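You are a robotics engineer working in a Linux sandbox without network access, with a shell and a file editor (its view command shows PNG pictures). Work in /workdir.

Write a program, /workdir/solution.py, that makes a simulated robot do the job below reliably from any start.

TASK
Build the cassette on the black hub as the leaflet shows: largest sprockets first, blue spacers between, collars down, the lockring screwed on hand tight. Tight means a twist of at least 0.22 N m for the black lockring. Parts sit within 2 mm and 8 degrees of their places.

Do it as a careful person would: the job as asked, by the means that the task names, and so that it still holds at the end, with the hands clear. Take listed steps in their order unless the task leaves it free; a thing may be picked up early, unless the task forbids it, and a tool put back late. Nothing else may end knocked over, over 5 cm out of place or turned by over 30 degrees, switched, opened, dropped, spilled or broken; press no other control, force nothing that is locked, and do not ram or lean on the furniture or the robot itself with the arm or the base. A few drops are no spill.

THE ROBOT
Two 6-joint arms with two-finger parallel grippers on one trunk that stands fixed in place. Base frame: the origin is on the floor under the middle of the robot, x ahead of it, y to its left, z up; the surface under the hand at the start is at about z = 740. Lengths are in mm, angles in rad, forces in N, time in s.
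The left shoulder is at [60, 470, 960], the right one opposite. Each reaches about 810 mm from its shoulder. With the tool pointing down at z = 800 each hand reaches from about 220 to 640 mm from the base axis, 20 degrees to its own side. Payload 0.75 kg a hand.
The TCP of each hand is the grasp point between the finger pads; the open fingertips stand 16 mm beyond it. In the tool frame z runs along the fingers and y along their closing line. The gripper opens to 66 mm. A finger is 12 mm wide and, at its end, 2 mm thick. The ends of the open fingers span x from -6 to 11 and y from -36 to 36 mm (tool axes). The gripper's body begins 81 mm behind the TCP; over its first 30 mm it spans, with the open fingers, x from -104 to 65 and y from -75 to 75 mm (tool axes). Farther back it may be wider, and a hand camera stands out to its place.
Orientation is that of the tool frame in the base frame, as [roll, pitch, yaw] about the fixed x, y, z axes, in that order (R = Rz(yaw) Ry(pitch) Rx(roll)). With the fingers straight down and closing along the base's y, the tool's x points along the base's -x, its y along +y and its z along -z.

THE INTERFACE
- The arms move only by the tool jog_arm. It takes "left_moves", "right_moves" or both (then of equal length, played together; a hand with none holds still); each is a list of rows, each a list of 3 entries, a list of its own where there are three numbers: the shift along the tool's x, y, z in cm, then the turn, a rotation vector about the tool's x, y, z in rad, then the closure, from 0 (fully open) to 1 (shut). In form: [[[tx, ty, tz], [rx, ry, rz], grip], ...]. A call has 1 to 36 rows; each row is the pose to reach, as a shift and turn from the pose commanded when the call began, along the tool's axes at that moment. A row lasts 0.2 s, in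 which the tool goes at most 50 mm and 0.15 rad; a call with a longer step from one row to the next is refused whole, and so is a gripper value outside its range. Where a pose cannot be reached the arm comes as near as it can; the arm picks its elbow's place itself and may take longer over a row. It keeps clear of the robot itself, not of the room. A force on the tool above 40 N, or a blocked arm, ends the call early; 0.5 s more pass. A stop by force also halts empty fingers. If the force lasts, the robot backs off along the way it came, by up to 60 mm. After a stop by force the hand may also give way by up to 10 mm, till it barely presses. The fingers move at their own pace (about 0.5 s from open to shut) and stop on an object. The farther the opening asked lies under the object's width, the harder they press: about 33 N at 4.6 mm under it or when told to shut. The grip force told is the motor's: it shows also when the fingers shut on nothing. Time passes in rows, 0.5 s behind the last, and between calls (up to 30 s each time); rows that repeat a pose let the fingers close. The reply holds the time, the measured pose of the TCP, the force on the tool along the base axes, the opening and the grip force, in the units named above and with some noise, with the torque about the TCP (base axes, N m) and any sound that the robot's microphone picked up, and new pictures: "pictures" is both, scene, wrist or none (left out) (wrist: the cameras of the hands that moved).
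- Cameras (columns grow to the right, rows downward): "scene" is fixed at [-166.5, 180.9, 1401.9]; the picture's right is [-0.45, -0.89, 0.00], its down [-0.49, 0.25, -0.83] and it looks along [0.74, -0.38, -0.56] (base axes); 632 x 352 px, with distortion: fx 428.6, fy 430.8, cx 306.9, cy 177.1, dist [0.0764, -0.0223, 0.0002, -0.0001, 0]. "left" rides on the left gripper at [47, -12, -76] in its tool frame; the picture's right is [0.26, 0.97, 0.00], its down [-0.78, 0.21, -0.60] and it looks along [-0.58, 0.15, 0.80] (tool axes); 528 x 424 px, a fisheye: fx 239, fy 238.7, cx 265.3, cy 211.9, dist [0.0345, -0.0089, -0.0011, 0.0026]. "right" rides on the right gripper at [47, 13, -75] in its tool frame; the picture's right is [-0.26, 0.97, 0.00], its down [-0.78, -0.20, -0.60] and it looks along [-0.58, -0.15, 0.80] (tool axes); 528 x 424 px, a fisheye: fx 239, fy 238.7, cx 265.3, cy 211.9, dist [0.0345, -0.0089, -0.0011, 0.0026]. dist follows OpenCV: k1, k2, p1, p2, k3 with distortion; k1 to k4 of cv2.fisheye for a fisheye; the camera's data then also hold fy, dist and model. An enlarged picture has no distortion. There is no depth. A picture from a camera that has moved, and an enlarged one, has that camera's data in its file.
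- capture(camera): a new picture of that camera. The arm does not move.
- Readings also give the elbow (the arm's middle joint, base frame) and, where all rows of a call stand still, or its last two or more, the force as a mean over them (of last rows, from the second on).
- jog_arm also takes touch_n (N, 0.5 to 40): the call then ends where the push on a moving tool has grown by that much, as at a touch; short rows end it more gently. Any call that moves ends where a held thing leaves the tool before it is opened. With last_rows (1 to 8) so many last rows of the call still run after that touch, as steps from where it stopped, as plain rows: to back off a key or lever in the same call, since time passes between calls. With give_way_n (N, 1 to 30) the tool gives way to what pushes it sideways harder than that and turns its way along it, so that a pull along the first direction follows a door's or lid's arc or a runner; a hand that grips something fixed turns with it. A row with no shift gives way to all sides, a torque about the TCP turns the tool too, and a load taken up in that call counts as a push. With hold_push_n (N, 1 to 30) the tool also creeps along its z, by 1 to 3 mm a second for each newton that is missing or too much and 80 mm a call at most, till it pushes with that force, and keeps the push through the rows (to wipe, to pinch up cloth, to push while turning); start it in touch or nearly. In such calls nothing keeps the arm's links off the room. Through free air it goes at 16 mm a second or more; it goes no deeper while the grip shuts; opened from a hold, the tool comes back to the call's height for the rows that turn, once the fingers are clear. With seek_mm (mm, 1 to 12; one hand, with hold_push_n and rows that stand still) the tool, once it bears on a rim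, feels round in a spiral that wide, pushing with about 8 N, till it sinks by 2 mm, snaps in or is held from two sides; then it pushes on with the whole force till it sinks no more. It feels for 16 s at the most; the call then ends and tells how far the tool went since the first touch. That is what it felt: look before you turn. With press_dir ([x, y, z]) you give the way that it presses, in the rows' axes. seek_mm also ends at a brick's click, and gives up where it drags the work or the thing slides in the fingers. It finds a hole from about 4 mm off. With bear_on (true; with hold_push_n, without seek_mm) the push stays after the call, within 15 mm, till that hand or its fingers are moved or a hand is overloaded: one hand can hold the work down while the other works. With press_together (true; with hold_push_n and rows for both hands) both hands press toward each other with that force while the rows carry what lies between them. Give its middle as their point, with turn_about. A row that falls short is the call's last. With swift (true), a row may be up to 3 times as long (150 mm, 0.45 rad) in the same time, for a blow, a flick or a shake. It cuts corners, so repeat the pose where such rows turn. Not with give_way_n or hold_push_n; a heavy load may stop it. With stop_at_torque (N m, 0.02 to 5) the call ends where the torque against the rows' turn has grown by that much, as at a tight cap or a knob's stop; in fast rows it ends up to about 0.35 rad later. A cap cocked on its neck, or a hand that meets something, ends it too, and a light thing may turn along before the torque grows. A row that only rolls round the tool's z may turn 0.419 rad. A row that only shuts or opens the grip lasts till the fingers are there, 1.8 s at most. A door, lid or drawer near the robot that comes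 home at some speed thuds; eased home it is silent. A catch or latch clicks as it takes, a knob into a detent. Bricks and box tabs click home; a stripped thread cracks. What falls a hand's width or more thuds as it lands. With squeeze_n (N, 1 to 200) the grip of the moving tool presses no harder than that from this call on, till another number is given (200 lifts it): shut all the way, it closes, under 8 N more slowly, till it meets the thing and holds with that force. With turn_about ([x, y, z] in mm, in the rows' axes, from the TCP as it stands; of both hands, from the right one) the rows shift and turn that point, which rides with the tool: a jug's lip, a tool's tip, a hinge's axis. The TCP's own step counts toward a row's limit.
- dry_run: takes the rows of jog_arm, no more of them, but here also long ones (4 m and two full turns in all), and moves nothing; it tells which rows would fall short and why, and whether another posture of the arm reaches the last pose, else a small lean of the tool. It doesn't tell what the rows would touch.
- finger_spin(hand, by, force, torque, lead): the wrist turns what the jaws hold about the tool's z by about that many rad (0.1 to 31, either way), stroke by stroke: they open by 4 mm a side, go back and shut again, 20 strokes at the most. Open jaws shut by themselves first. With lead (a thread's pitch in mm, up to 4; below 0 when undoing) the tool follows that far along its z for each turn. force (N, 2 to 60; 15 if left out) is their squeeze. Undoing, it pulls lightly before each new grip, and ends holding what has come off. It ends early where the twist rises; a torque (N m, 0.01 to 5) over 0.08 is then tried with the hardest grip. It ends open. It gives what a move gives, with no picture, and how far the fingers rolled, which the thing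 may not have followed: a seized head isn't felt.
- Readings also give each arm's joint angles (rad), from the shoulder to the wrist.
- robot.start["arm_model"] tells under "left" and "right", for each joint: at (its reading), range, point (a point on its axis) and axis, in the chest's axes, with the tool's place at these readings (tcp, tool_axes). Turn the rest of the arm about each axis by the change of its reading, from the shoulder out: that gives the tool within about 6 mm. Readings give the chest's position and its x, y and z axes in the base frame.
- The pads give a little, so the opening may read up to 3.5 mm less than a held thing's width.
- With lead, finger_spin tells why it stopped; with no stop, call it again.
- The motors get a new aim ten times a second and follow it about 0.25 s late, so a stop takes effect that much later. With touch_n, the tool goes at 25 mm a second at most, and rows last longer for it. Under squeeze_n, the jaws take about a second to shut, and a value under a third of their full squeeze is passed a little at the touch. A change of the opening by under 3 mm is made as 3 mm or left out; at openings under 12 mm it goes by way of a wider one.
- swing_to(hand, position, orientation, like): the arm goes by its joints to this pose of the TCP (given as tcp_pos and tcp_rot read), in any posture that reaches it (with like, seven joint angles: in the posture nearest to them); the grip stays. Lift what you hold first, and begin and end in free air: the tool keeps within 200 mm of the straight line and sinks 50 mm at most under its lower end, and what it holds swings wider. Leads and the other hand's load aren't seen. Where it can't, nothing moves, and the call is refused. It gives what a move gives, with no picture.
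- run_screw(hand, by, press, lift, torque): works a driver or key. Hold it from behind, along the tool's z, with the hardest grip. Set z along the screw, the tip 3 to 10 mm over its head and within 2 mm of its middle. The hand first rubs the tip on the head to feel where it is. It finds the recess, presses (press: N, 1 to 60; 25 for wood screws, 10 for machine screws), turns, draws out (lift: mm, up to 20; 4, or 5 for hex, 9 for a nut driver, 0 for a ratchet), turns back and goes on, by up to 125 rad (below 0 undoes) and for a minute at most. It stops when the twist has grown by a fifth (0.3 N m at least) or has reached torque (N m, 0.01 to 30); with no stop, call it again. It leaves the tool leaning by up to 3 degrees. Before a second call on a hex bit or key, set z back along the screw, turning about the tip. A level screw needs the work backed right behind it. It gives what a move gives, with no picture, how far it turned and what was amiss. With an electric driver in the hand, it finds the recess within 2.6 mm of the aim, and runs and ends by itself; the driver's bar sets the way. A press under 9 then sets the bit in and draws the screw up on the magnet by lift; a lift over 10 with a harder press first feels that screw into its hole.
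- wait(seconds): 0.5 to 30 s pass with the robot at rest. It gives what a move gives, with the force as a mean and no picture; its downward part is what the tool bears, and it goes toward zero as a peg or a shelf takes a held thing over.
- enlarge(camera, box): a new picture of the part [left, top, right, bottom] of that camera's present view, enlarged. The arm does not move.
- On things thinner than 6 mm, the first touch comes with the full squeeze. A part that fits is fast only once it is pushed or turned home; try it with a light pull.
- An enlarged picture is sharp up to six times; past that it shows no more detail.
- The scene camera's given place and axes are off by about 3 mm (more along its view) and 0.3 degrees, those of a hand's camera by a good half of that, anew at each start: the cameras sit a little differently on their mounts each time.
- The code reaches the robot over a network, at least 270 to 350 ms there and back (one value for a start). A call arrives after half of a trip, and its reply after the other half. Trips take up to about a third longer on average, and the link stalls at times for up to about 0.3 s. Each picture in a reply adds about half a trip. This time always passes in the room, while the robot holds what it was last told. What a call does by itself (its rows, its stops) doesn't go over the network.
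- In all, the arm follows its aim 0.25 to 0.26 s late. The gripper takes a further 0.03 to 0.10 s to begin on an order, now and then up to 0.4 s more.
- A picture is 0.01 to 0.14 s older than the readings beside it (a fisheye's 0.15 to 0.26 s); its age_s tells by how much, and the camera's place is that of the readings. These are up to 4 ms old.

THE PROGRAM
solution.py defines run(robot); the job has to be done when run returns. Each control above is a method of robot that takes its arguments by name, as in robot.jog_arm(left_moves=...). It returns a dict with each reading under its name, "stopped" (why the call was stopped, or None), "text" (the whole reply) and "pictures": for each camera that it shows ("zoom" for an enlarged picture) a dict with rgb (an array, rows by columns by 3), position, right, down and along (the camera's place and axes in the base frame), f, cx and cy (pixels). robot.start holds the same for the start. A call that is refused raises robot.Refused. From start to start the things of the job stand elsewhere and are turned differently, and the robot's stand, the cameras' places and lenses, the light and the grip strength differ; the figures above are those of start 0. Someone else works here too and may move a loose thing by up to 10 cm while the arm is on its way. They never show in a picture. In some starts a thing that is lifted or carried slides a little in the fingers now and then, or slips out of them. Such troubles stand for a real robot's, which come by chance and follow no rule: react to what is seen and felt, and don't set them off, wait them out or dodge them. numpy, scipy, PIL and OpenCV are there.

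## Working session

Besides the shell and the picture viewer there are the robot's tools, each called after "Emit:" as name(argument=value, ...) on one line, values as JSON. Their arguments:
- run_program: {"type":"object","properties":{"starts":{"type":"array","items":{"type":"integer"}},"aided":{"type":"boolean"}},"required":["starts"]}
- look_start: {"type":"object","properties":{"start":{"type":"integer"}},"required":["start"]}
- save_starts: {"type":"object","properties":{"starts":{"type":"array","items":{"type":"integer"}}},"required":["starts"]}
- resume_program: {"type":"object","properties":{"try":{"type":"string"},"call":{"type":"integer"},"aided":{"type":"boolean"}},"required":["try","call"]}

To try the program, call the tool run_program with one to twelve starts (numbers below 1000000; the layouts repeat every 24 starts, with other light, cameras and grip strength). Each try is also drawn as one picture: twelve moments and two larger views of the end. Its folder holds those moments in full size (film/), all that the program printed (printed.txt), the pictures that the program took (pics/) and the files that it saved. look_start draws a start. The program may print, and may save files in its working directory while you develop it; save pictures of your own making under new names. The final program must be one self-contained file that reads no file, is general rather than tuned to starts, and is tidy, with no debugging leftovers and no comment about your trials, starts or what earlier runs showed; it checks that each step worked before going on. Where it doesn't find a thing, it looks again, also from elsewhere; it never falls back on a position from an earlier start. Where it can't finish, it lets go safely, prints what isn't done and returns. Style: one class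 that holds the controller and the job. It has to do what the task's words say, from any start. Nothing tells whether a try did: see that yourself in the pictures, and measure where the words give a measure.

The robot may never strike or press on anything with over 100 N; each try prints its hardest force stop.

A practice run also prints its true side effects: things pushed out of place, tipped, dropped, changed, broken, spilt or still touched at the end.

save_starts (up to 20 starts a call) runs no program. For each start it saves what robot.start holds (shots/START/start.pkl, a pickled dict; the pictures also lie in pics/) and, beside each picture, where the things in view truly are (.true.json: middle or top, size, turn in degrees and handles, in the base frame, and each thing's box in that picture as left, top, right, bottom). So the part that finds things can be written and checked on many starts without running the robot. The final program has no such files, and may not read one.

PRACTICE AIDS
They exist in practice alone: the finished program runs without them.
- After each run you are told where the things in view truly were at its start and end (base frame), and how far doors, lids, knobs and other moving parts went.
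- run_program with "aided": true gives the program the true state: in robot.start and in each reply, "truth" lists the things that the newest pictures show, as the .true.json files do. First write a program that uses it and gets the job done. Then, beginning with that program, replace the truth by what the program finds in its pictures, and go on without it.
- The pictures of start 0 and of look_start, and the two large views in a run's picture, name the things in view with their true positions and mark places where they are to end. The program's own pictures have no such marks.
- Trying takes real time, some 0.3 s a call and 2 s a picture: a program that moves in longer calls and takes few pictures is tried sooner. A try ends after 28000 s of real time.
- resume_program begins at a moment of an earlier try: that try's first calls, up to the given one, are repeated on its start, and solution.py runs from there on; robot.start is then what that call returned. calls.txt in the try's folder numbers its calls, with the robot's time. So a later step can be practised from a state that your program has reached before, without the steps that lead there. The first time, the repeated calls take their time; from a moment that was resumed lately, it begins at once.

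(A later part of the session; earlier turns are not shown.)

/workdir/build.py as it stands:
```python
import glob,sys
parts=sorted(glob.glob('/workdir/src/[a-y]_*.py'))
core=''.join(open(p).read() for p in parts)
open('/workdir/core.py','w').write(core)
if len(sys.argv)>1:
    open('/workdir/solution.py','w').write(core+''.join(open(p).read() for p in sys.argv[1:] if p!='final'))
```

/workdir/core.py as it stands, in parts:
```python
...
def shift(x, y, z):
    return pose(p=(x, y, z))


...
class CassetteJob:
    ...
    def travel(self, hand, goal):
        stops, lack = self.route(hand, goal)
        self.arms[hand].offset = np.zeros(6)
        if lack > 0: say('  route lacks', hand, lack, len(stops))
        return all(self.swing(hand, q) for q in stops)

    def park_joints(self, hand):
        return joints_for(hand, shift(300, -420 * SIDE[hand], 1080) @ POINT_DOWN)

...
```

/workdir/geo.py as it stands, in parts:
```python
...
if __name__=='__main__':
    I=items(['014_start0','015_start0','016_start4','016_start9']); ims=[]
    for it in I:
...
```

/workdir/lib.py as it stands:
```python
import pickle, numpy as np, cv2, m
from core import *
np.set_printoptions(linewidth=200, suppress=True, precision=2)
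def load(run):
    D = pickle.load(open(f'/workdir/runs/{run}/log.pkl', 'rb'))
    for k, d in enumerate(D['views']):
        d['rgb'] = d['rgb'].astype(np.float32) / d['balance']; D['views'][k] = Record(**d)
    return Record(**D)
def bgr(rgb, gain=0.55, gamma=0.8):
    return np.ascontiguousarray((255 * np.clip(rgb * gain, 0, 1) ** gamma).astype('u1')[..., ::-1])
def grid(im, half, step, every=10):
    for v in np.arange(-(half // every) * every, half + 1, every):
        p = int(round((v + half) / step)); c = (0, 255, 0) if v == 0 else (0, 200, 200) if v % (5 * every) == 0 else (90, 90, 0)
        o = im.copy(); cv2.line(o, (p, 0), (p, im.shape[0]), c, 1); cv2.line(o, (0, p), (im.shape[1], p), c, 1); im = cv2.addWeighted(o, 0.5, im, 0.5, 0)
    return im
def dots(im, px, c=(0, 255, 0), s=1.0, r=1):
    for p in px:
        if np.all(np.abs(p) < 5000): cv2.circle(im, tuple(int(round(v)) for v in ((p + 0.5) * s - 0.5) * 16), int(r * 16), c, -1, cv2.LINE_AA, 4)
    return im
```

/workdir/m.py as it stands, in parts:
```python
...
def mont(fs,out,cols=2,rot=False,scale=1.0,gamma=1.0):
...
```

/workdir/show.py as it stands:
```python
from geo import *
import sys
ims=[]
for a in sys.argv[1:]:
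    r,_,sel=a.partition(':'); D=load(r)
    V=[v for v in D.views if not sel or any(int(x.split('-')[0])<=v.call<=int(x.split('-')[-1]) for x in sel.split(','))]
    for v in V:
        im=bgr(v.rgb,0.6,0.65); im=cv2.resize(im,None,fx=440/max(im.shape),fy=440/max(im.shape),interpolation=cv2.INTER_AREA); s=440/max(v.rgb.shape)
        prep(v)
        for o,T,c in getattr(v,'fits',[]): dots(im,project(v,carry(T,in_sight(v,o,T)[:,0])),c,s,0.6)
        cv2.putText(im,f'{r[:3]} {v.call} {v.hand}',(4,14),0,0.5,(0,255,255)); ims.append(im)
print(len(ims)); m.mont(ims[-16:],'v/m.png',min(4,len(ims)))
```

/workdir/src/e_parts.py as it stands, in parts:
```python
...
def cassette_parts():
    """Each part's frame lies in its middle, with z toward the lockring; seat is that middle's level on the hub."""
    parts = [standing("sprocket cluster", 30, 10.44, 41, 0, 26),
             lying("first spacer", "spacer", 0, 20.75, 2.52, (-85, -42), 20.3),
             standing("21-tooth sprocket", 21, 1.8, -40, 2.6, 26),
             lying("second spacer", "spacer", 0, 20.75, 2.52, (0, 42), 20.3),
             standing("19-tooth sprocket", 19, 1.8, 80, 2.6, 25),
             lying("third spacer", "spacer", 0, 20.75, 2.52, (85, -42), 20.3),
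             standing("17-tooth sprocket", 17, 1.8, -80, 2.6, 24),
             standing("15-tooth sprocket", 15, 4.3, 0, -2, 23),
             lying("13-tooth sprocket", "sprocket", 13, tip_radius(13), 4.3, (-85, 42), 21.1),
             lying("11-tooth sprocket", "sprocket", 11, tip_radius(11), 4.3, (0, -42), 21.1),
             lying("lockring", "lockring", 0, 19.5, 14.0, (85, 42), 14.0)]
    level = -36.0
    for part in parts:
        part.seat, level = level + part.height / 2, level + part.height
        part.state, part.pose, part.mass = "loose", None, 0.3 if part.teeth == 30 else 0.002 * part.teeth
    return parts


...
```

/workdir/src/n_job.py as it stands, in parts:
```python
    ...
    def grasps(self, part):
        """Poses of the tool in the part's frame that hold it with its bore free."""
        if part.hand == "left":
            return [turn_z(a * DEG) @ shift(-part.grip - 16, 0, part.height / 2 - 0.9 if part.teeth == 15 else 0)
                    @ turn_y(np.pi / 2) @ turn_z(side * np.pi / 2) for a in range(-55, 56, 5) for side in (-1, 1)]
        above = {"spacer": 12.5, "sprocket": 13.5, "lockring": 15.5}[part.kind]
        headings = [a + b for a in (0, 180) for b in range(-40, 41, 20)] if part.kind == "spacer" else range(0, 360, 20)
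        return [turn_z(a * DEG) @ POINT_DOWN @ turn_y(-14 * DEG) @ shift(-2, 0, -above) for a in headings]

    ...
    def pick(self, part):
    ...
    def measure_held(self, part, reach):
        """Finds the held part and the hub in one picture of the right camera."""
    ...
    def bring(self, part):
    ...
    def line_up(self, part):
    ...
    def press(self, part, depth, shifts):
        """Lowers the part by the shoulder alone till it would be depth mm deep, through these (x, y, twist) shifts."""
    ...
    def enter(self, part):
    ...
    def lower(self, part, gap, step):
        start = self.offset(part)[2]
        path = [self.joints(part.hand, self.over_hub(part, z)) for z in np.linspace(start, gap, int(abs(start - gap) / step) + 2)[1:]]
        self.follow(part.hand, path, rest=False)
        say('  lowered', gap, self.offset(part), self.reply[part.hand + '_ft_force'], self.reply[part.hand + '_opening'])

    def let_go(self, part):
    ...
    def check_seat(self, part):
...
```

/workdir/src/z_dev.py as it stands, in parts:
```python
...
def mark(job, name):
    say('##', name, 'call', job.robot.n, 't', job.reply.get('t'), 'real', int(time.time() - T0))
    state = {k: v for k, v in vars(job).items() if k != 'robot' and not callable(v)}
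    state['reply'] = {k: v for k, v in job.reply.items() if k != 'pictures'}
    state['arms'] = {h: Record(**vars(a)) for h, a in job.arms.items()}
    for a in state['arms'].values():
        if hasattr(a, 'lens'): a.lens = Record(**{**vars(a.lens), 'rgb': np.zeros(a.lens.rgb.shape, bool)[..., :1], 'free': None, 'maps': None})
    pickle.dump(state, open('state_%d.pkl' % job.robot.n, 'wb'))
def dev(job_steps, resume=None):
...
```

```bash
cd /workdir && cat runs/023*/dev.txt | grep -v '^     c' ; cat runs/023*/printed.txt | tail -30; python3 show.py 023_start0
```

```text
  held [-6.24 -3.44  1.51] [ 0.18 -0.85 -0.86] 0.51 hub [ 0.79 -0.8   0.52] 0.69 off [-1.67 -5.47  3.6 ] [-1.54  1.35 -2.18]
  held [ 0.35 -0.59 -0.98] [ 0.02  0.23 -0.09] 0.51 hub [ 0.82 -0.82  0.81] 0.82 off [ 0.58 -0.03  3.21] [-0.11  0.89 -0.03]
  lined True [ 0.11  0.14  1.67 -0.07  0.08 -0.13]
  pressed 6 [-0.04 -0.16 -1.94 -0.12  0.36 -0.13] [1.1, -1.3, -0.8] 10.2
  pressed 6 [ 0.88  0.32 -0.97  0.19  0.35  0.12] [1.3, -1.1, -1.6] 10.2
  pressed 6 [-0.26 -0.63 -3.93 -0.16  0.47  0.09] [1.0, -1.7, 0.3] 10.2
  held [ 0.22  0.23 -0.61] [-0.14  0.26  0.31] 0.53 hub [ 0.66 -0.97  0.52] 0.78 off [-0.19 -0.24 -4.26] [-0.29  0.74  0.4 ]
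  lowered -32 [  0.1    0.19 -33.39  -0.11   0.4    0.03] [-7.3, 6.8, 3.5] 10.2
  held [-0.25 -0.29  0.25] [-0.01 -0.03 -0.04] 0.48 hub [ 0.82 -1.02 -0.23] 0.73 off [ -0.19  -0.27 -32.38] [-0.12  0.36 -0.01]
  seat [-0.45 -0.06  1.16] [-0.08  0.08 -0.06] 0.48 hub [ 0.16 -0.74 -0.38] 0.68
## done sprocket cluster call 83 t 200.2 real 41
grasp (np.float64(0.6249063261139716), 8)
above [-0.47 -0.26 -0.02] [-0.08 -0.04 -0.  ] 0.66
gripped 40.4 33.3 [-0.84 -0.58 -0.18]
  held [-1.15 -0.01  0.1 ] [-0.03  0.04 -0.  ] 0.51 hub [ 0.44  0.46 -0.23] 0.74 off [-0.61  0.25 12.25] [-0.02 -0.07 -0.02]
## brought first spacer call 103 t 245.4 real 80
  held [ 0.09 -0.19  0.46] [0.04 0.03 0.  ] 0.55 hub [0.47 0.54 0.11] 0.67 off [ 0.34 -0.9   5.11] [ 0.07  0.24 -0.03]
  lined True [-0.69 -0.32  5.17 -0.13  0.39 -0.02]
  pressed 6 [-0.09  0.08 -3.57  0.2  -0.22 -0.  ] [-4.3, -3.0, -1.1] 40.4
  held [-0.03 -0.29 -0.33] [ 0.26 -0.54  0.  ] 0.6 hub [0.36 0.64 0.03] 0.74 off [-0.18 -0.07 -3.82] [ 0.46 -0.8  -0.03]
  lowered -24.3 [ -0.3   -0.24 -20.7   -0.09   0.03  -0.15] [5.6, 3.5, 14.0] 40.4
  poor 0.25
  held [ 0.23  0.38 -0.3 ] [-0.09 -0.11  0.  ] 0.25 hub [ 0.43  0.31 -0.29] 0.73 off [ -0.14  -0.19 -20.69] [-0.2  -0.   -0.14]
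  seat [0.86 0.16 3.19] [ 0.39 -1.85  0.  ] 0.28 hub [ 0.24  0.37 -0.24] 0.76
## done first spacer call 119 t 273.0 real 116
side [ 1.76 -3.58 -4.48] [-0.25 -0.9   1.28] 0.21
grasp (np.float64(0.19343668512075582), 30)
gripped 1.1 33.0 [ 0.97 -0.24  0.72]
  held [-0.4  -3.75 -0.75] [-1.51  0.21 -2.42] 0.67 hub [ 0.63 -1.03  0.13] 0.68 off [-1.54 -4.27 11.53] [-1.43  0.53 -2.23]
## brought 21-tooth sprocket call 139 t 323.8 real 160
  held [-0.17  0.11 -0.14] [-0.14 -0.03  0.02] 0.62 hub [ 0.84 -0.88 -0.19] 0.83 off [ 0.21 -0.22  4.17] [-0.11  0.36 -0.26]
  lined False [ 0.4  -0.11  2.32  0.07 -0.07 -0.11]
  pressed 6 [ 0.03 -0.35 -3.77 -0.3   0.03 -0.1 ] [-1.3, 1.4, 1.1] 1.1
  held [-0.19 -0.16  0.2 ] [ 0.02 -0.06  0.01] 0.52 hub [ 0.64 -0.96 -0.15] 0.75 off [-0.23 -0.3  -3.62] [-0.27 -0.05 -0.09]
  lowered -12 [ -0.09  -0.26 -10.74  -0.11  -0.02  -0.19] [-4.6, 4.1, 4.6] 1.1
  held [-0.02  0.01 -0.25] [-0.23 -0.04 -0.  ] 0.45 hub [ 0.67 -0.97 -0.31] 0.78 off [ -0.13  -0.29 -10.83] [-0.35 -0.05 -0.18]
  seat [-0.39 -0.08  1.15] [-0.01  0.16 -0.25] 0.37 hub [ 0.16 -0.83 -0.58] 0.73
## done 21-tooth sprocket call 171 t 367.5 real 205
grasp (np.float64(0.6249063261139712), 7)
above [-1.17  0.05 -0.03] [-0.05 -0.01  0.  ] 0.69
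gripped 40.4 33.1 [-0.02  0.   -0.53]
  held [ 0.44 -0.64 -0.19] [-0.39 -0.19  0.  ] 0.54 hub [ 0.25  0.4  -0.26] 0.71 off [ 1.16 -0.7  12.3 ] [-0.47 -0.29 -0.16]
## brought second spacer call 192 t 411.7 real 242
  held [-0.15  0.37  0.49] [0.07 0.1  0.  ] 0.59 hub [ 0.12  0.19 -0.37] 0.71 off [0.07 0.41 2.02] [0.07 0.49 0.1 ]
  lined True [-0.46  0.07  3.11  0.01  0.35  0.01]
  pressed 6 [ 0.06  0.11 -2.82  0.01 -0.2   0.01] [-1.0, -1.6, -1.4] 40.4
  pressed 6 [-0.23 -0.   -1.75  0.23 -0.16 -0.03] [1.2, 0.6, 1.4] 40.4
  pressed 6 [ 0.06 -0.03 -4.62  0.22 -0.15  0.17] [9.3, 7.9, 3.6] 40.4
  held [ 0.09 -0.33  0.19] [ 0.07 -0.01  0.  ] 0.54 hub [0.01 0.45 0.14] 0.72 off [ 0.23 -0.1  -4.94] [ 0.3  -0.18  0.17]
  lowered -19.98 [ -0.33   0.33 -17.01   0.09   0.08  -0.08] [5.1, 3.5, 13.1] 40.4
  poor 0.25
  held [0.05 0.04 0.01] [ 0.02  0.01 -0.  ] 0.25 hub [ 0.51  0.16 -0.11] 0.72 off [ -0.08  -0.17 -16.76] [ 0.11  0.13 -0.08]
  seat [ 1.17 -0.11  3.93] [-0.65 -0.88 -0.  ] 0.25 hub [0.03 0.31 0.19] 0.75
## done second spacer call 211 t 445.5 real 300
23
```

View /workdir/v/m.png

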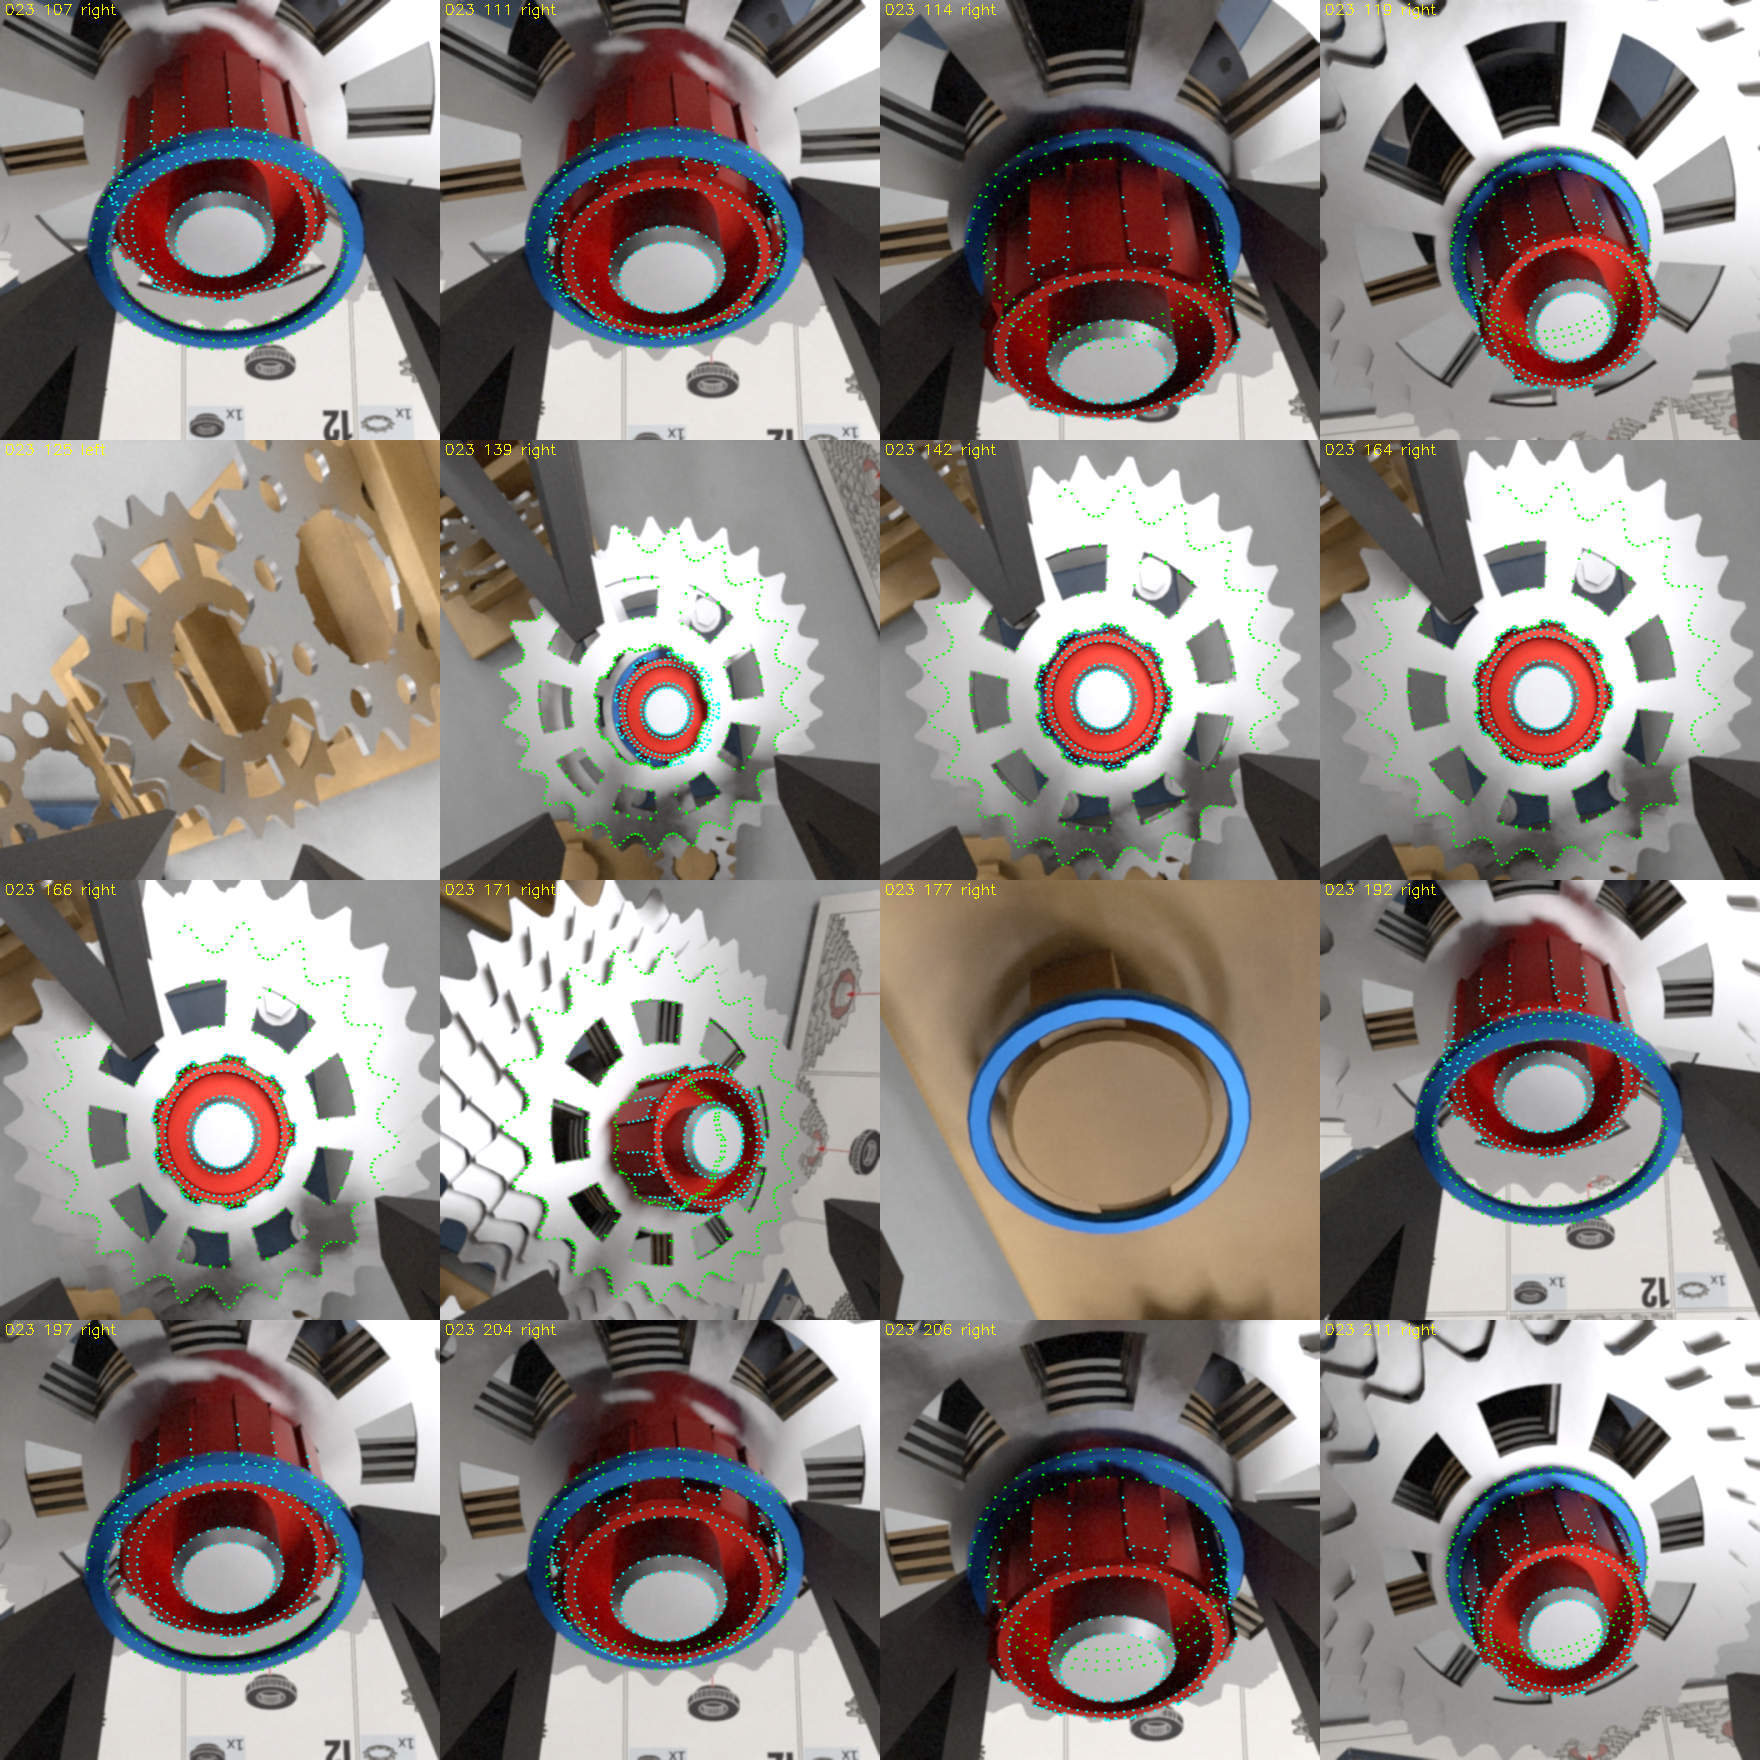

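View /workdir/runs/023_start0/film.png

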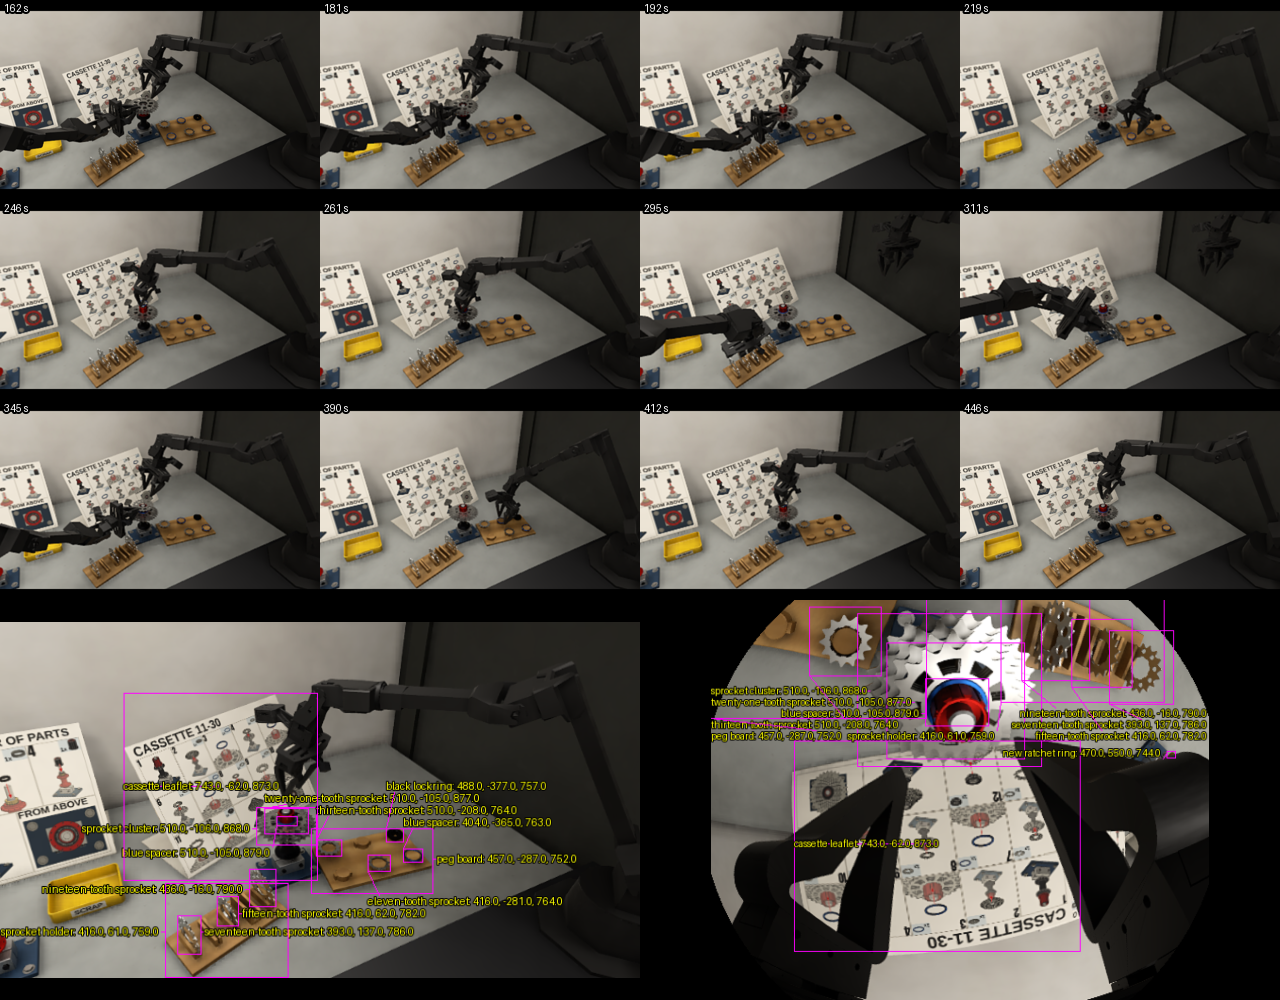

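```bash
cd /workdir && head -3 runs/023*/calls.txt | cut -c1-200; tail -3 runs/023*/calls.txt | cut -c1-200; ls runs/023*/; cat runs/023*/dev.txt | sed -n 1,75p | cut -c1-150
```

```text
1 0.9 s swing_to
2 2.0 s swing_to
3 6.4 s jog_arm
209 442.8 s jog_arm
210 445.5 s jog_arm
211 445.9 s enlarge
calls.txt
dev.txt
film
film.png
log.pkl
pics
printed.txt
solution.py
state_103.pkl
state_119.pkl
state_139.pkl
state_171.pkl
state_192.pkl
state_211.pkl
state_83.pkl
  held [-6.24 -3.44  1.51] [ 0.18 -0.85 -0.86] 0.51 hub [ 0.79 -0.8   0.52] 0.69 off [-1.67 -5.47  3.6 ] [-1.54  1.35 -2.18]
  held [ 0.35 -0.59 -0.98] [ 0.02  0.23 -0.09] 0.51 hub [ 0.82 -0.82  0.81] 0.82 off [ 0.58 -0.03  3.21] [-0.11  0.89 -0.03]
     c [-0.84 -0.32 -0.22] [ 0.04 -0.14  0.09 -0.39 -0.25  0.19]
     c [-0.5  -0.3  -0.37] [ 0.01 -0.05 -0.01 -0.4  -0.19  0.46]
     c [ 0.08  0.05 -0.61] [-0.06 -0.03 -0.06 -0.5  -0.25  0.53]
  lined True [ 0.11  0.14  1.67 -0.07  0.08 -0.13]
  pressed 6 [-0.04 -0.16 -1.94 -0.12  0.36 -0.13] [1.1, -1.3, -0.8] 10.2
  pressed 6 [ 0.88  0.32 -0.97  0.19  0.35  0.12] [1.3, -1.1, -1.6] 10.2
  pressed 6 [-0.26 -0.63 -3.93 -0.16  0.47  0.09] [1.0, -1.7, 0.3] 10.2
  held [ 0.22  0.23 -0.61] [-0.14  0.26  0.31] 0.53 hub [ 0.66 -0.97  0.52] 0.78 off [-0.19 -0.24 -4.26] [-0.29  0.74  0.4 ]
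  lowered -32 [  0.1    0.19 -33.39  -0.11   0.4    0.03] [-7.3, 6.8, 3.5] 10.2
  held [-0.25 -0.29  0.25] [-0.01 -0.03 -0.04] 0.48 hub [ 0.82 -1.02 -0.23] 0.73 off [ -0.19  -0.27 -32.38] [-0.12  0.36 -0.01]
  seat [-0.45 -0.06  1.16] [-0.08  0.08 -0.06] 0.48 hub [ 0.16 -0.74 -0.38] 0.68
## done sprocket cluster call 83 t 200.2 real 41
grasp (np.float64(0.6249063261139716), 8)
above [-0.47 -0.26 -0.02] [-0.08 -0.04 -0.  ] 0.66
     c [-0.86 -0.32  0.32] [ 0.07 -0.14  0.18 -0.17  0.   -0.  ]
     c [-0.89 -0.58 -0.24] [ 0.04 -0.07  0.17 -0.16 -0.    0.01]
     c [-0.83 -0.5  -0.14] [ 0.04 -0.08  0.16 -0.16 -0.    0.13]
     c [-0.75 -0.42 -0.13] [ 0.05 -0.07  0.15 -0.16 -0.02  0.13]
     c [ 0.26 -0.01  0.42] [ 0.02 -0.06 -0.01 -0.13 -0.02  0.24]
gripped 40.4 33.3 [-0.84 -0.58 -0.18]
  held [-1.15 -0.01  0.1 ] [-0.03  0.04 -0.  ] 0.51 hub [ 0.44  0.46 -0.23] 0.74 off [-0.61  0.25 12.25] [-0.02 -0.07 -0.02]
## brought first spacer call 103 t 245.4 real 80
     c [0.08 0.68 1.25] [ 0.09  0.04 -0.31 -0.12  0.22  0.17]
  held [ 0.09 -0.19  0.46] [0.04 0.03 0.  ] 0.55 hub [0.47 0.54 0.11] 0.67 off [ 0.34 -0.9   5.11] [ 0.07  0.24 -0.03]
     c [-0.4   1.51  3.25] [ 0.11 -0.09 -0.43  0.1   0.36  0.1 ]
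     c [0.28 0.33 2.68] [ 0.01 -0.09 -0.34 -0.01  0.3   0.04]
  lined True [-0.69 -0.32  5.17 -0.13  0.39 -0.02]
  pressed 6 [-0.09  0.08 -3.57  0.2  -0.22 -0.  ] [-4.3, -3.0, -1.1] 40.4
  held [-0.03 -0.29 -0.33] [ 0.26 -0.54  0.  ] 0.6 hub [0.36 0.64 0.03] 0.74 off [-0.18 -0.07 -3.82] [ 0.46 -0.8  -0.03]
  lowered -24.3 [ -0.3   -0.24 -20.7   -0.09   0.03  -0.15] [5.6, 3.5, 14.0] 40.4
  poor 0.25
  held [ 0.23  0.38 -0.3 ] [-0.09 -0.11  0.  ] 0.25 hub [ 0.43  0.31 -0.29] 0.73 off [ -0.14  -0.19 -20.69] [-0.2  -0.   -0.14]
  seat [0.86 0.16 3.19] [ 0.39 -1.85  0.  ] 0.28 hub [ 0.24  0.37 -0.24] 0.76
## done first spacer call 119 t 273.0 real 116
side [ 1.76 -3.58 -4.48] [-0.25 -0.9   1.28] 0.21
grasp (np.float64(0.19343668512075582), 30)
     c [-0.07 -0.8   2.44] [ 0.01 -0.34  0.07  0.11 -0.12 -0.11]
     c [-0.4   0.14 -0.53] [-0.01 -0.04  0.16  0.08 -0.18  0.39]
gripped 1.1 33.0 [ 0.97 -0.24  0.72]
  held [-0.4  -3.75 -0.75] [-1.51  0.21 -2.42] 0.67 hub [ 0.63 -1.03  0.13] 0.68 off [-1.54 -4.27 11.53] [-1.43  0.53 -2.23]
## brought 21-tooth sprocket call 139 t 323.8 real 160
  held [-0.17  0.11 -0.14] [-0.14 -0.03  0.02] 0.62 hub [ 0.84 -0.88 -0.19] 0.83 off [ 0.21 -0.22  4.17] [-0.11  0.36 -0.26]
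     c [-0.65  0.21 -0.83] [-0.07  0.03  0.05 -0.47  0.14 -0.02]
     c [ 0.3   0.87 -1.91] [-0.05  0.04  0.16  0.05 -0.09 -0.15]
     c [-1.15  0.39 -2.63] [-0.02  0.    0.25 -0.46 -0.09  0.27]
     c [-0.38 -0.32 -0.35] [-0.02  0.   -0.08 -0.49 -0.12  0.24]
     c [-0.39 -0.46  0.74] [-0.02  0.01 -0.13 -0.36  0.11  0.1 ]
     c [0.43 0.07 0.3 ] [-0.03 -0.02 -0.06 -0.08 -0.1  -0.13]
     c [ 0.25  0.09 -0.23] [-0.02 -0.05 -0.01 -0.15 -0.23 -0.02]
     c [ 0.36  0.29 -0.15] [-0.02 -0.08  0.04 -0.1  -0.24  0.06]
     c [0.46 0.13 0.35] [ 0.02 -0.07  0.04  0.23 -0.17  0.07]
     c [-0.4  -0.4   0.35] [ 0.02  0.   -0.05 -0.11  0.06  0.08]
     c [-0.74 -0.51  0.18] [ 0.01  0.03 -0.07 -0.27  0.14  0.07]
     c [ 0.45 -0.07 -0.39] [ 0.   -0.   -0.07 -0.07 -0.29  0.1 ]
     c [-0.05 -0.4   0.04] [ 0.04 -0.01 -0.07 -0.06 -0.17 -0.19]
     c [-0.08 -0.36  0.89] [ 0.04 -0.07 -0.03  0.04 -0.07 -0.19]
     c [-0.5  -0.21  0.38] [ 0.03 -0.07  0.05 -0.07  0.01 -0.02]
     c [-0.46 -0.3  -0.3 ] [ 0.04 -0.03  0.03 -0.11 -0.12  0.06]
     c [-0.48 -0.21 -0.45] [ 0.01 -0.02  0.01 -0.27 -0.09  0.06]
     c [-0.46 -0.17 -0.45] [ 0.   -0.02  0.02 -0.27 -0.09  0.17]
     c [-0.32 -0.31 -0.28] [ 0.01 -0.   -0.05 -0.26 -0.11  0.27]
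     c [-0.21 -0.23 -0.1 ] [-0.   -0.02 -0.04 -0.26 -0.11  0.27]
  lined False [ 0.4  -0.11  2.32  0.07 -0.07 -0.11]
  pressed 6 [ 0.03 -0.35 -3.77 -0.3   0.03 -0.1 ] [-1.3, 1.4, 1.1] 1.1
  held [-0.19 -0.16  0.2 ] [ 0.02 -0.06  0.01] 0.52 hub [ 0.64 -0.96 -0.15] 0.75 off [-0.23 -0.3  -3.62] [-0.27 -0.05 -0.09]
  lowered -12 [ -0.09  -0.26 -10.74  -0.11  -0.02  -0.19] [-4.6, 4.1, 4.6] 1.1
  held [-0.02  0.01 -0.25] [-0.23 -0.04 -0.  ] 0.45 hub [ 0.67 -0.97 -0.31] 0.78 off [ -0.13  -0.29 -10.83] [-0.35 -0.05 -0.18]
  seat [-0.39 -0.08  1.15] [-0.01  0.16 -0.25] 0.37 hub [ 0.16 -0.83 -0.58] 0.73
## done 21-tooth sprocket call 171 t 367.5 real 205
grasp (np.float64(0.6249063261139712), 7)
above [-1.17  0.05 -0.03] [-0.05 -0.01  0.  ] 0.69
     c [ 0.33 -0.93 -0.93] [-0.01 -0.01  0.22 -0.23 -0.48  0.07]
     c [-0.91 -0.51 -0.92] [-0.01  0.07  0.05 -0.12  0.11  0.07]
```

```bash
cd /workdir && python3 - <<'E'
s=open('src/n_job.py').read()
s=s.replace('"sprocket": 13.5,','"sprocket": 14.8,')
open('src/n_job.py','w').write(s)
s=open('src/e_parts.py').read()
s=s.replace('level = -36.0','level = -35.0')
open('src/e_parts.py','w').write(s)
E
cat > x4.py <<'E'
def steps(j):
    for p, d in zip(j.parts, cassette_parts()):
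        p.seat = d.seat
        if p.state == 'loose' and p.hand == 'left': p.pose = shift(-2, 5, 0) @ p.pose
    for part in j.parts[:10]:
        hand = part.hand; other = 'right' if hand == 'left' else 'left'
        if part.state == 'fitted': continue
        if part.state == 'loose':
            j.travel(other, j.park_joints(other))
            j.pick(part); j.bring(part); mark(j, 'brought ' + part.name)
        else: j.measure_held(part, 15)
        j.line_up(part)
        if part.teeth == 11:
            j.press(part, 6, [(0, 0, 0)] * 10); ok = True
        else: ok = j.enter(part)
        j.measure_held(part, 2)
        if not ok: return
        bottom = part.seat - part.height / 2
        j.lower(part, {21: -9.5, 19: -8, 17: -5.5, 15: -5.5, 0: bottom + 4, 13: bottom, 11: bottom}[part.teeth], 1.2)
        j.let_go(part)
        j.check_seat(part); mark(j, 'done ' + part.name)
run = dev(steps, ('023_start0', 211))
E
python3 build.py src/z_dev.py x4.py
```

```text
(no output)
```

Emit:
resume_program(try="023_start0", call=211)

```text
start 0: the program ran to its end; ended at 551 s after 63 calls; force stops 3, the hardest at 53 N; side effects: cs t19 is still touched; cs t21 is still touched; picture: runs/024_start0/film.png
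truly, at the start (base frame, mm): sprocket cluster middle [429.0, 17.0, 812.0], turned 105.0 degrees; blue spacer middle [427.0, -197.0, 763.0], turned -98.0 degrees; twenty-one-tooth sprocket middle [405.0, 94.0, 794.0], turned 15.0 degrees; blue spacer middle [404.0, -365.0, 763.0], turned -98.0 degrees; nineteen-tooth sprocket middle [437.0, -21.0, 790.0], turned 15.0 degrees; blue spacer middle [499.0, -292.0, 763.0], turned -98.0 degrees; seventeen-tooth sprocket middle [396.0, 133.0, 786.0], turned 15.0 degrees; fifteen-tooth sprocket middle [418.0, 57.0, 782.0], turned -75.0 degrees; thirteen-tooth sprocket middle [510.0, -208.0, 764.0], turned -98.0 degrees; eleven-tooth sprocket middle [416.0, -281.0, 764.0], turned -98.0 degrees; black lockring middle [488.0, -377.0, 757.0], turned -98.0 degrees; sprocket holder middle [418.0, 56.0, 759.0], turned -75.0 degrees; peg board middle [457.0, -287.0, 752.0], turned -98.0 degrees
truly, at the end (base frame, mm): sprocket cluster middle [510.0, -105.0, 868.0], turned -90.0 degrees; blue spacer middle [397.0, -210.0, 741.0], turned -123.0 degrees; twenty-one-tooth sprocket middle [511.0, -100.0, 898.0], turned -83.0 degrees; blue spacer middle [449.0, -390.0, 760.0], turned -91.0 degrees; nineteen-tooth sprocket middle [502.0, -92.0, 900.0], turned -84.0 degrees; blue spacer middle [543.0, -303.0, 760.0], turned -142.0 degrees; seventeen-tooth sprocket middle [394.0, 144.0, 786.0], turned -124.0 degrees; fifteen-tooth sprocket middle [415.0, 65.0, 782.0], turned 136.0 degrees; thirteen-tooth sprocket middle [535.0, -224.0, 764.0], turned -93.0 degrees; eleven-tooth sprocket middle [449.0, -307.0, 764.0], turned -90.0 degrees; black lockring middle [532.0, -391.0, 757.0], turned -91.0 degrees; sprocket holder middle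 [413.0, 66.0, 759.0], turned -75.0 degrees; cassette leaflet middle [743.0, -62.0, 873.0], turned -69.0 degrees; peg board middle [492.0, -308.0, 752.0], turned -90.0 degrees; yellow scrap tray middle [620.0, 290.0, 755.0], turned -90.0 degrees
```

View /workdir/runs/024_start0/film.png

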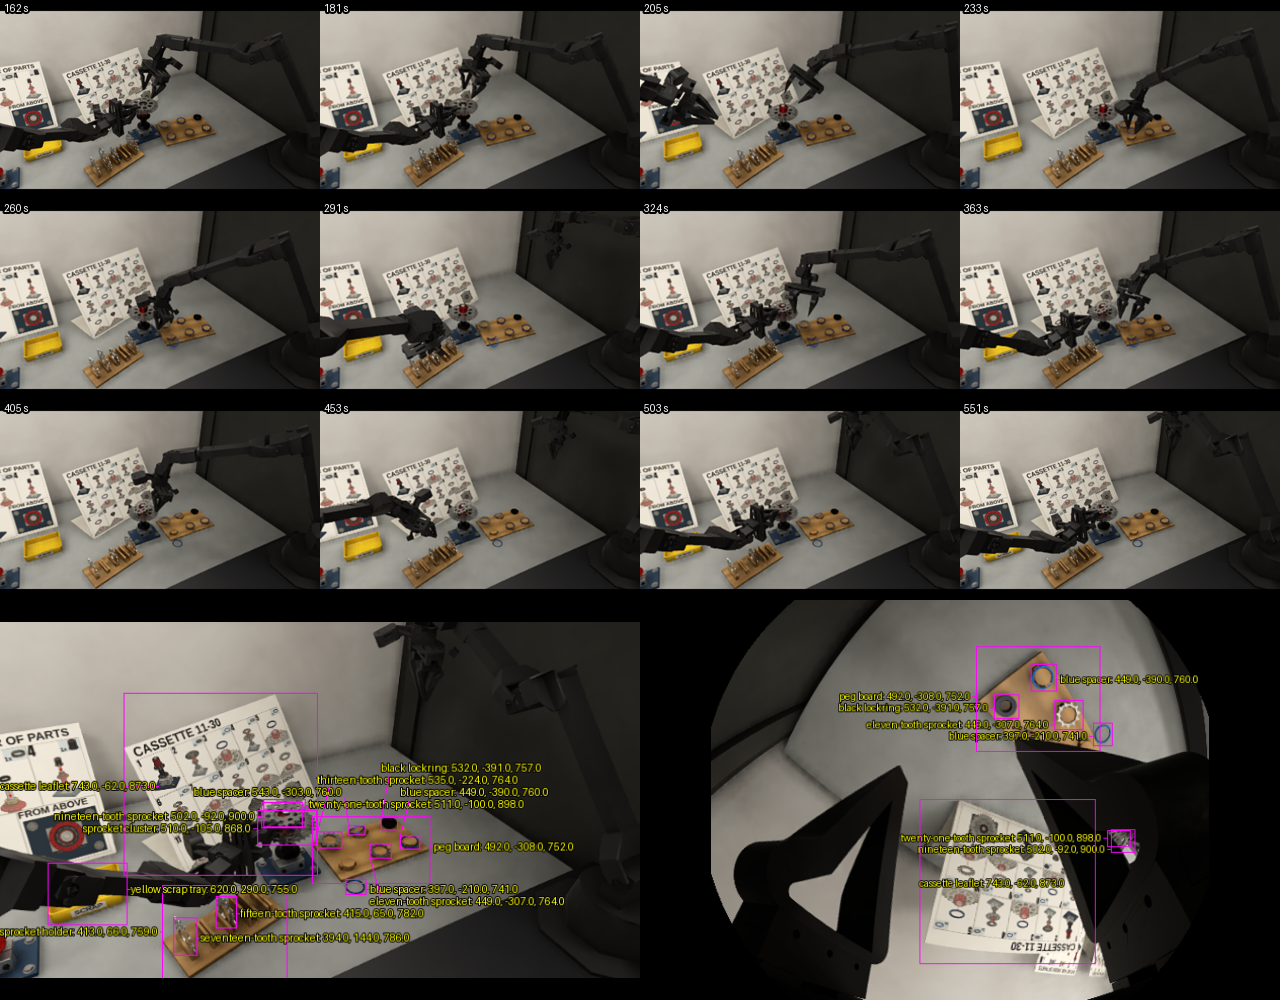

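```bash
cd /workdir && cat runs/024*/dev.txt | grep -v '^     c' ; cat runs/024*/printed.txt | tail; diff <(head -211 runs/024*/calls.txt) runs/023*/calls.txt | head -20; sed -n '60,70p;205,215p' runs/024*/calls.txt;  sed -n '60,70p' runs/023*/calls.txt; sed -n '60,70p' runs/020*/calls.txt
```

```text
side [-0.07  0.04 -2.02] [-0.73 -2.85  0.8 ] 0.65
grasp (np.float64(0.20908439496561704), 32)
gripped 0.8 33.1 [3.39 0.25 0.88]
call 240 jog_arm STOP None [('right hand out of reach, approached as far as the arm can', 'row 4 (row 4: joint 5 at its end (1 is at the shoulder); short by 41.0 mm and 0.14 rad)')]
  poor 0.0
  held [26.84  2.85  0.42] [ 0. -0. -4.] 0.0 hub [  1.51 -14.22  -1.07] 0.0 off [12.74  0.48  8.73] [-0.54  0.15 -3.99]
## brought 19-tooth sprocket call 241 t 498.9 real 300
  poor 0.0
  held [ 4.04  0.44 -0.07] [ 0.  0. -4.] 0.0 hub [  1.5 -14.1  -1. ] 0.0 off [4.96 0.19 5.45] [-0.14 -0.77 -4.  ]
  lined False [ 0.84 -0.42  3.6   0.04 -0.35 -0.2 ]
  pressed 6 [ 0.75 -0.41  3.32  0.13 -0.33 -0.11] [-0.3, -1.8, 6.7] 0.9
  pressed 6 [-0.41 -0.05  3.01  0.07 -0.54 -0.06] [-1.4, -0.7, 7.7] 0.9
  pressed 6 [-0.45  1.37  2.44 -0.12 -0.48  0.35] [-1.9, -0.5, 6.3] 1.1
  pressed 6 [-0.59  0.08  1.91 -0.1  -0.41  0.56] [2.2, -3.0, 6.2] 1.1
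  pressed 6 [ 1.4   0.66  3.38  0.32 -0.37  0.53] [1.3, -2.6, 6.4] 0.8
  pressed 6 [-1.77 -1.09  0.37 -0.01 -0.32  0.37] [6.1, -7.1, 4.3] 1.3
  pressed 6 [ 3.04  1.8   2.62  0.21 -0.33  0.27] [4.9, -7.1, 4.7] 1.1
  poor 0.0
  held [ 4.02  0.41 -0.03] [-0.  0. -4.] 0.0 hub [  1.58 -14.6   -1.25] 0.0 off [6.56 2.15 2.85] [ 0.22 -0.32 -3.73]
100,211c100,211
< 100 238.9 s jog_arm
< 101 241.6 s jog_arm
< 102 243.8 s jog_arm
< 103 244.1 s enlarge
< 104 246.5 s jog_arm
< 105 247.5 s jog_arm
< 106 248.7 s jog_arm
< 107 249.1 s enlarge
< 108 250.3 s jog_arm
< 109 251.4 s jog_arm
< 110 254.2 s jog_arm
< 111 254.6 s enlarge
< 112 257.1 s jog_arm
< 113 258.1 s jog_arm
< 114 258.5 s enlarge
< 115 260.0 s jog_arm
< 116 262.0 s jog_arm
< 117 265.8 s jog_arm
< 118 268.5 s jog_arm
60 154.5 s jog_arm
61 156.3 s jog_arm
62 160.9 s jog_arm
63 162.3 s jog_arm
64 162.7 s enlarge
65 163.2 s enlarge
66 166.3 s jog_arm
67 167.6 s jog_arm
68 167.9 s enlarge
69 169.2 s jog_arm
70 170.3 s jog_arm
205 430.1 s jog_arm
206 430.4 s enlarge
207 432.0 s jog_arm
208 434.2 s jog_arm
209 437.9 s jog_arm
210 440.6 s jog_arm
211 441.0 s enlarge
212 445.7 s jog_arm
213 446.7 s jog_arm
214 448.3 s jog_arm
215 452.8 s jog_arm
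60 154.5 s jog_arm
61 156.3 s jog_arm
62 160.9 s jog_arm
63 162.3 s jog_arm
64 162.7 s enlarge
65 163.2 s enlarge
66 166.3 s jog_arm
67 167.6 s jog_arm
68 167.9 s enlarge
69 169.2 s jog_arm
70 170.3 s jog_arm
60 154.5 s jog_arm
61 156.3 s jog_arm
62 160.9 s jog_arm
63 162.3 s jog_arm
64 162.6 s enlarge
65 165.8 s jog_arm
66 167.0 s jog_arm
67 168.2 s jog_arm
68 169.5 s jog_arm
69 170.7 s jog_arm
70 172.0 s jog_arm
```

```bash
cd /workdir && python3 - <<'E'
from lib import *
D=load('023_start0')
for i,(n,k,r) in enumerate(D.log):
    c=i+65
    if 93<=c<=103: print(c,n,len(k.get('right_moves',k.get('left_moves',[]))),r.get('t'),r.get('right_tcp_pos'),r.get('right_opening'))
D=load('016_start4'); last=None
for i,(n,k,r) in enumerate(D.log):
    if 'right_opening' in r:
        o=(r['right_opening'],r['left_opening'])
        if last is None or abs(o[0]-last[0])>2 or abs(o[1]-last[1])>2 or r.get('stopped'): print(i+1,n,r['t'],o,r['right_tcp_pos'],r.get('stopped'),[x for x in r if not x.startswith(('left','right','chest'))])
        last=o
E
sed -n '96,101p' runs/023*/calls.txt;  sed -n '96,101p' runs/024*/calls.txt
```

```text
93 jog_arm 1 225.8 [425.4, -201.6, 775.4] 57.0
94 jog_arm 1 226.8 [425.5, -201.5, 775.4] 57.0
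95 jog_arm 1 227.9 [426.5, -201.1, 775.9] 57.0
96 jog_arm 2 229.1 [426.8, -201.0, 775.8] 57.0
97 jog_arm 3 230.7 [426.7, -200.1, 775.8] 40.4
98 jog_arm 8 233.2 [426.6, -200.9, 804.4] 40.4
99 jog_arm 9 236.1 [376.7, -230.4, 840.7] 40.4
100 jog_arm 18 240.6 [472.8, -143.6, 977.8] 40.4
101 jog_arm 9 243.2 [512.0, -112.5, 934.5] 40.4
102 jog_arm 7 245.4 [512.5, -112.2, 921.6] 40.4
103 enlarge 0 None None None
1 swing_to 0.9 (65.9, 65.9) [400.5, -271.7, 1043.5] None ['stopped', 't']
50 jog_arm 126.0 (65.9, 25.9) [508.7, -140.0, 954.0] None ['stopped', 't']
64 jog_arm 165.5 (65.9, 10.0) [508.6, -139.6, 955.5] None ['stopped', 't']
91 jog_arm 231.9 (65.9, 65.9) [301.9, -419.9, 1079.5] None ['stopped', 't']
105 jog_arm 268.0 (40.3, 65.9) [422.5, -192.6, 777.9] None ['stopped', 't']
109 jog_arm 277.6 (0.0, 65.9) [506.9, -109.9, 1037.7] stopped in row 14 (right hand): the held thing left the tool; the commanded pose is now the measured one ['stopped', 't', 'stopped in row 14 (right hand)']
121 jog_arm 312.5 (65.9, 65.9) [298.2, -320.1, 904.2] None ['stopped', 't']
127 jog_arm 325.2 (65.9, 25.9) [301.8, -420.3, 1079.3] None ['stopped', 't']
141 jog_arm 364.4 (65.9, 0.7) [301.7, -420.2, 1080.5] None ['stopped', 't']
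168 jog_arm 429.9 (65.9, 65.9) [301.4, -420.5, 1080.2] None ['stopped', 't']
174 jog_arm 443.2 (65.9, 25.9) [301.1, -420.6, 1081.3] None ['stopped', 't']
188 jog_arm 481.7 (65.9, 0.7) [300.9, -420.7, 1081.5] None ['stopped', 't']
215 jog_arm 546.6 (65.9, 65.9) [302.7, -419.1, 1080.1] None ['stopped', 't']
221 jog_arm 559.4 (65.9, 25.9) [302.3, -419.1, 1080.5] None ['stopped', 't']
235 jog_arm 597.7 (65.9, 0.7) [301.7, -419.4, 1081.3] None ['stopped', 't']
262 jog_arm 663.6 (65.9, 65.9) [302.6, -418.8, 1080.7] None ['stopped', 't', 'heard']
268 jog_arm 676.4 (65.9, 25.9) [302.3, -418.7, 1080.8] None ['stopped', 't']
282 jog_arm 714.3 (65.9, 0.7) [302.0, -418.8, 1081.1] None ['stopped', 't']
309 jog_arm 778.8 (65.9, 65.9) [301.6, -418.8, 1080.5] None ['stopped', 't', 'heard']
323 jog_arm 814.5 (53.6, 65.9) [500.2, -223.0, 777.6] None ['stopped', 't']
340 jog_arm 856.6 (65.5, 65.9) [297.2, -426.1, 903.5] None ['stopped', 't', 'heard']
354 jog_arm 892.5 (45.9, 65.9) [389.7, -271.5, 778.0] None ['stopped', 't']
370 jog_arm 932.5 (65.9, 65.9) [299.5, -439.7, 906.7] None ['stopped', 't', 'heard']
384 jog_arm 969.0 (37.4, 65.9) [438.4, -380.4, 772.8] None ['stopped', 't']
399 jog_arm 1005.8 (65.9, 65.9) [299.4, -455.8, 904.8] None ['stopped', 't', 'heard']
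96 229.1 s jog_arm
97 230.7 s jog_arm
98 233.2 s jog_arm
99 236.1 s jog_arm
100 240.6 s jog_arm
101 243.2 s jog_arm
96 229.1 s jog_arm
97 230.7 s jog_arm
98 233.2 s jog_arm
99 236.1 s jog_arm
100 238.9 s jog_arm
101 241.6 s jog_arm
```

```bash
cd /workdir && python3 - <<'E'
from geo import *
ims=[]
for r in ['015_start0','016_start4','016_start9']:
    D=load(r)
    for v in D.views:
        if 'lockring' in getattr(v,'tag',''):
            im=bgr(v.rgb,0.9,0.5); im=cv2.resize(im,None,fx=440/max(im.shape),fy=440/max(im.shape),interpolation=cv2.INTER_AREA)
            cv2.putText(im,f'{r} {v.call} {v.hand} {v.tag}',(4,14),0,0.4,(0,255,255)); ims.append(im)
print(len(ims)); m.mont(ims[:12],'v/m.png',4)
E
```

```text
7
```

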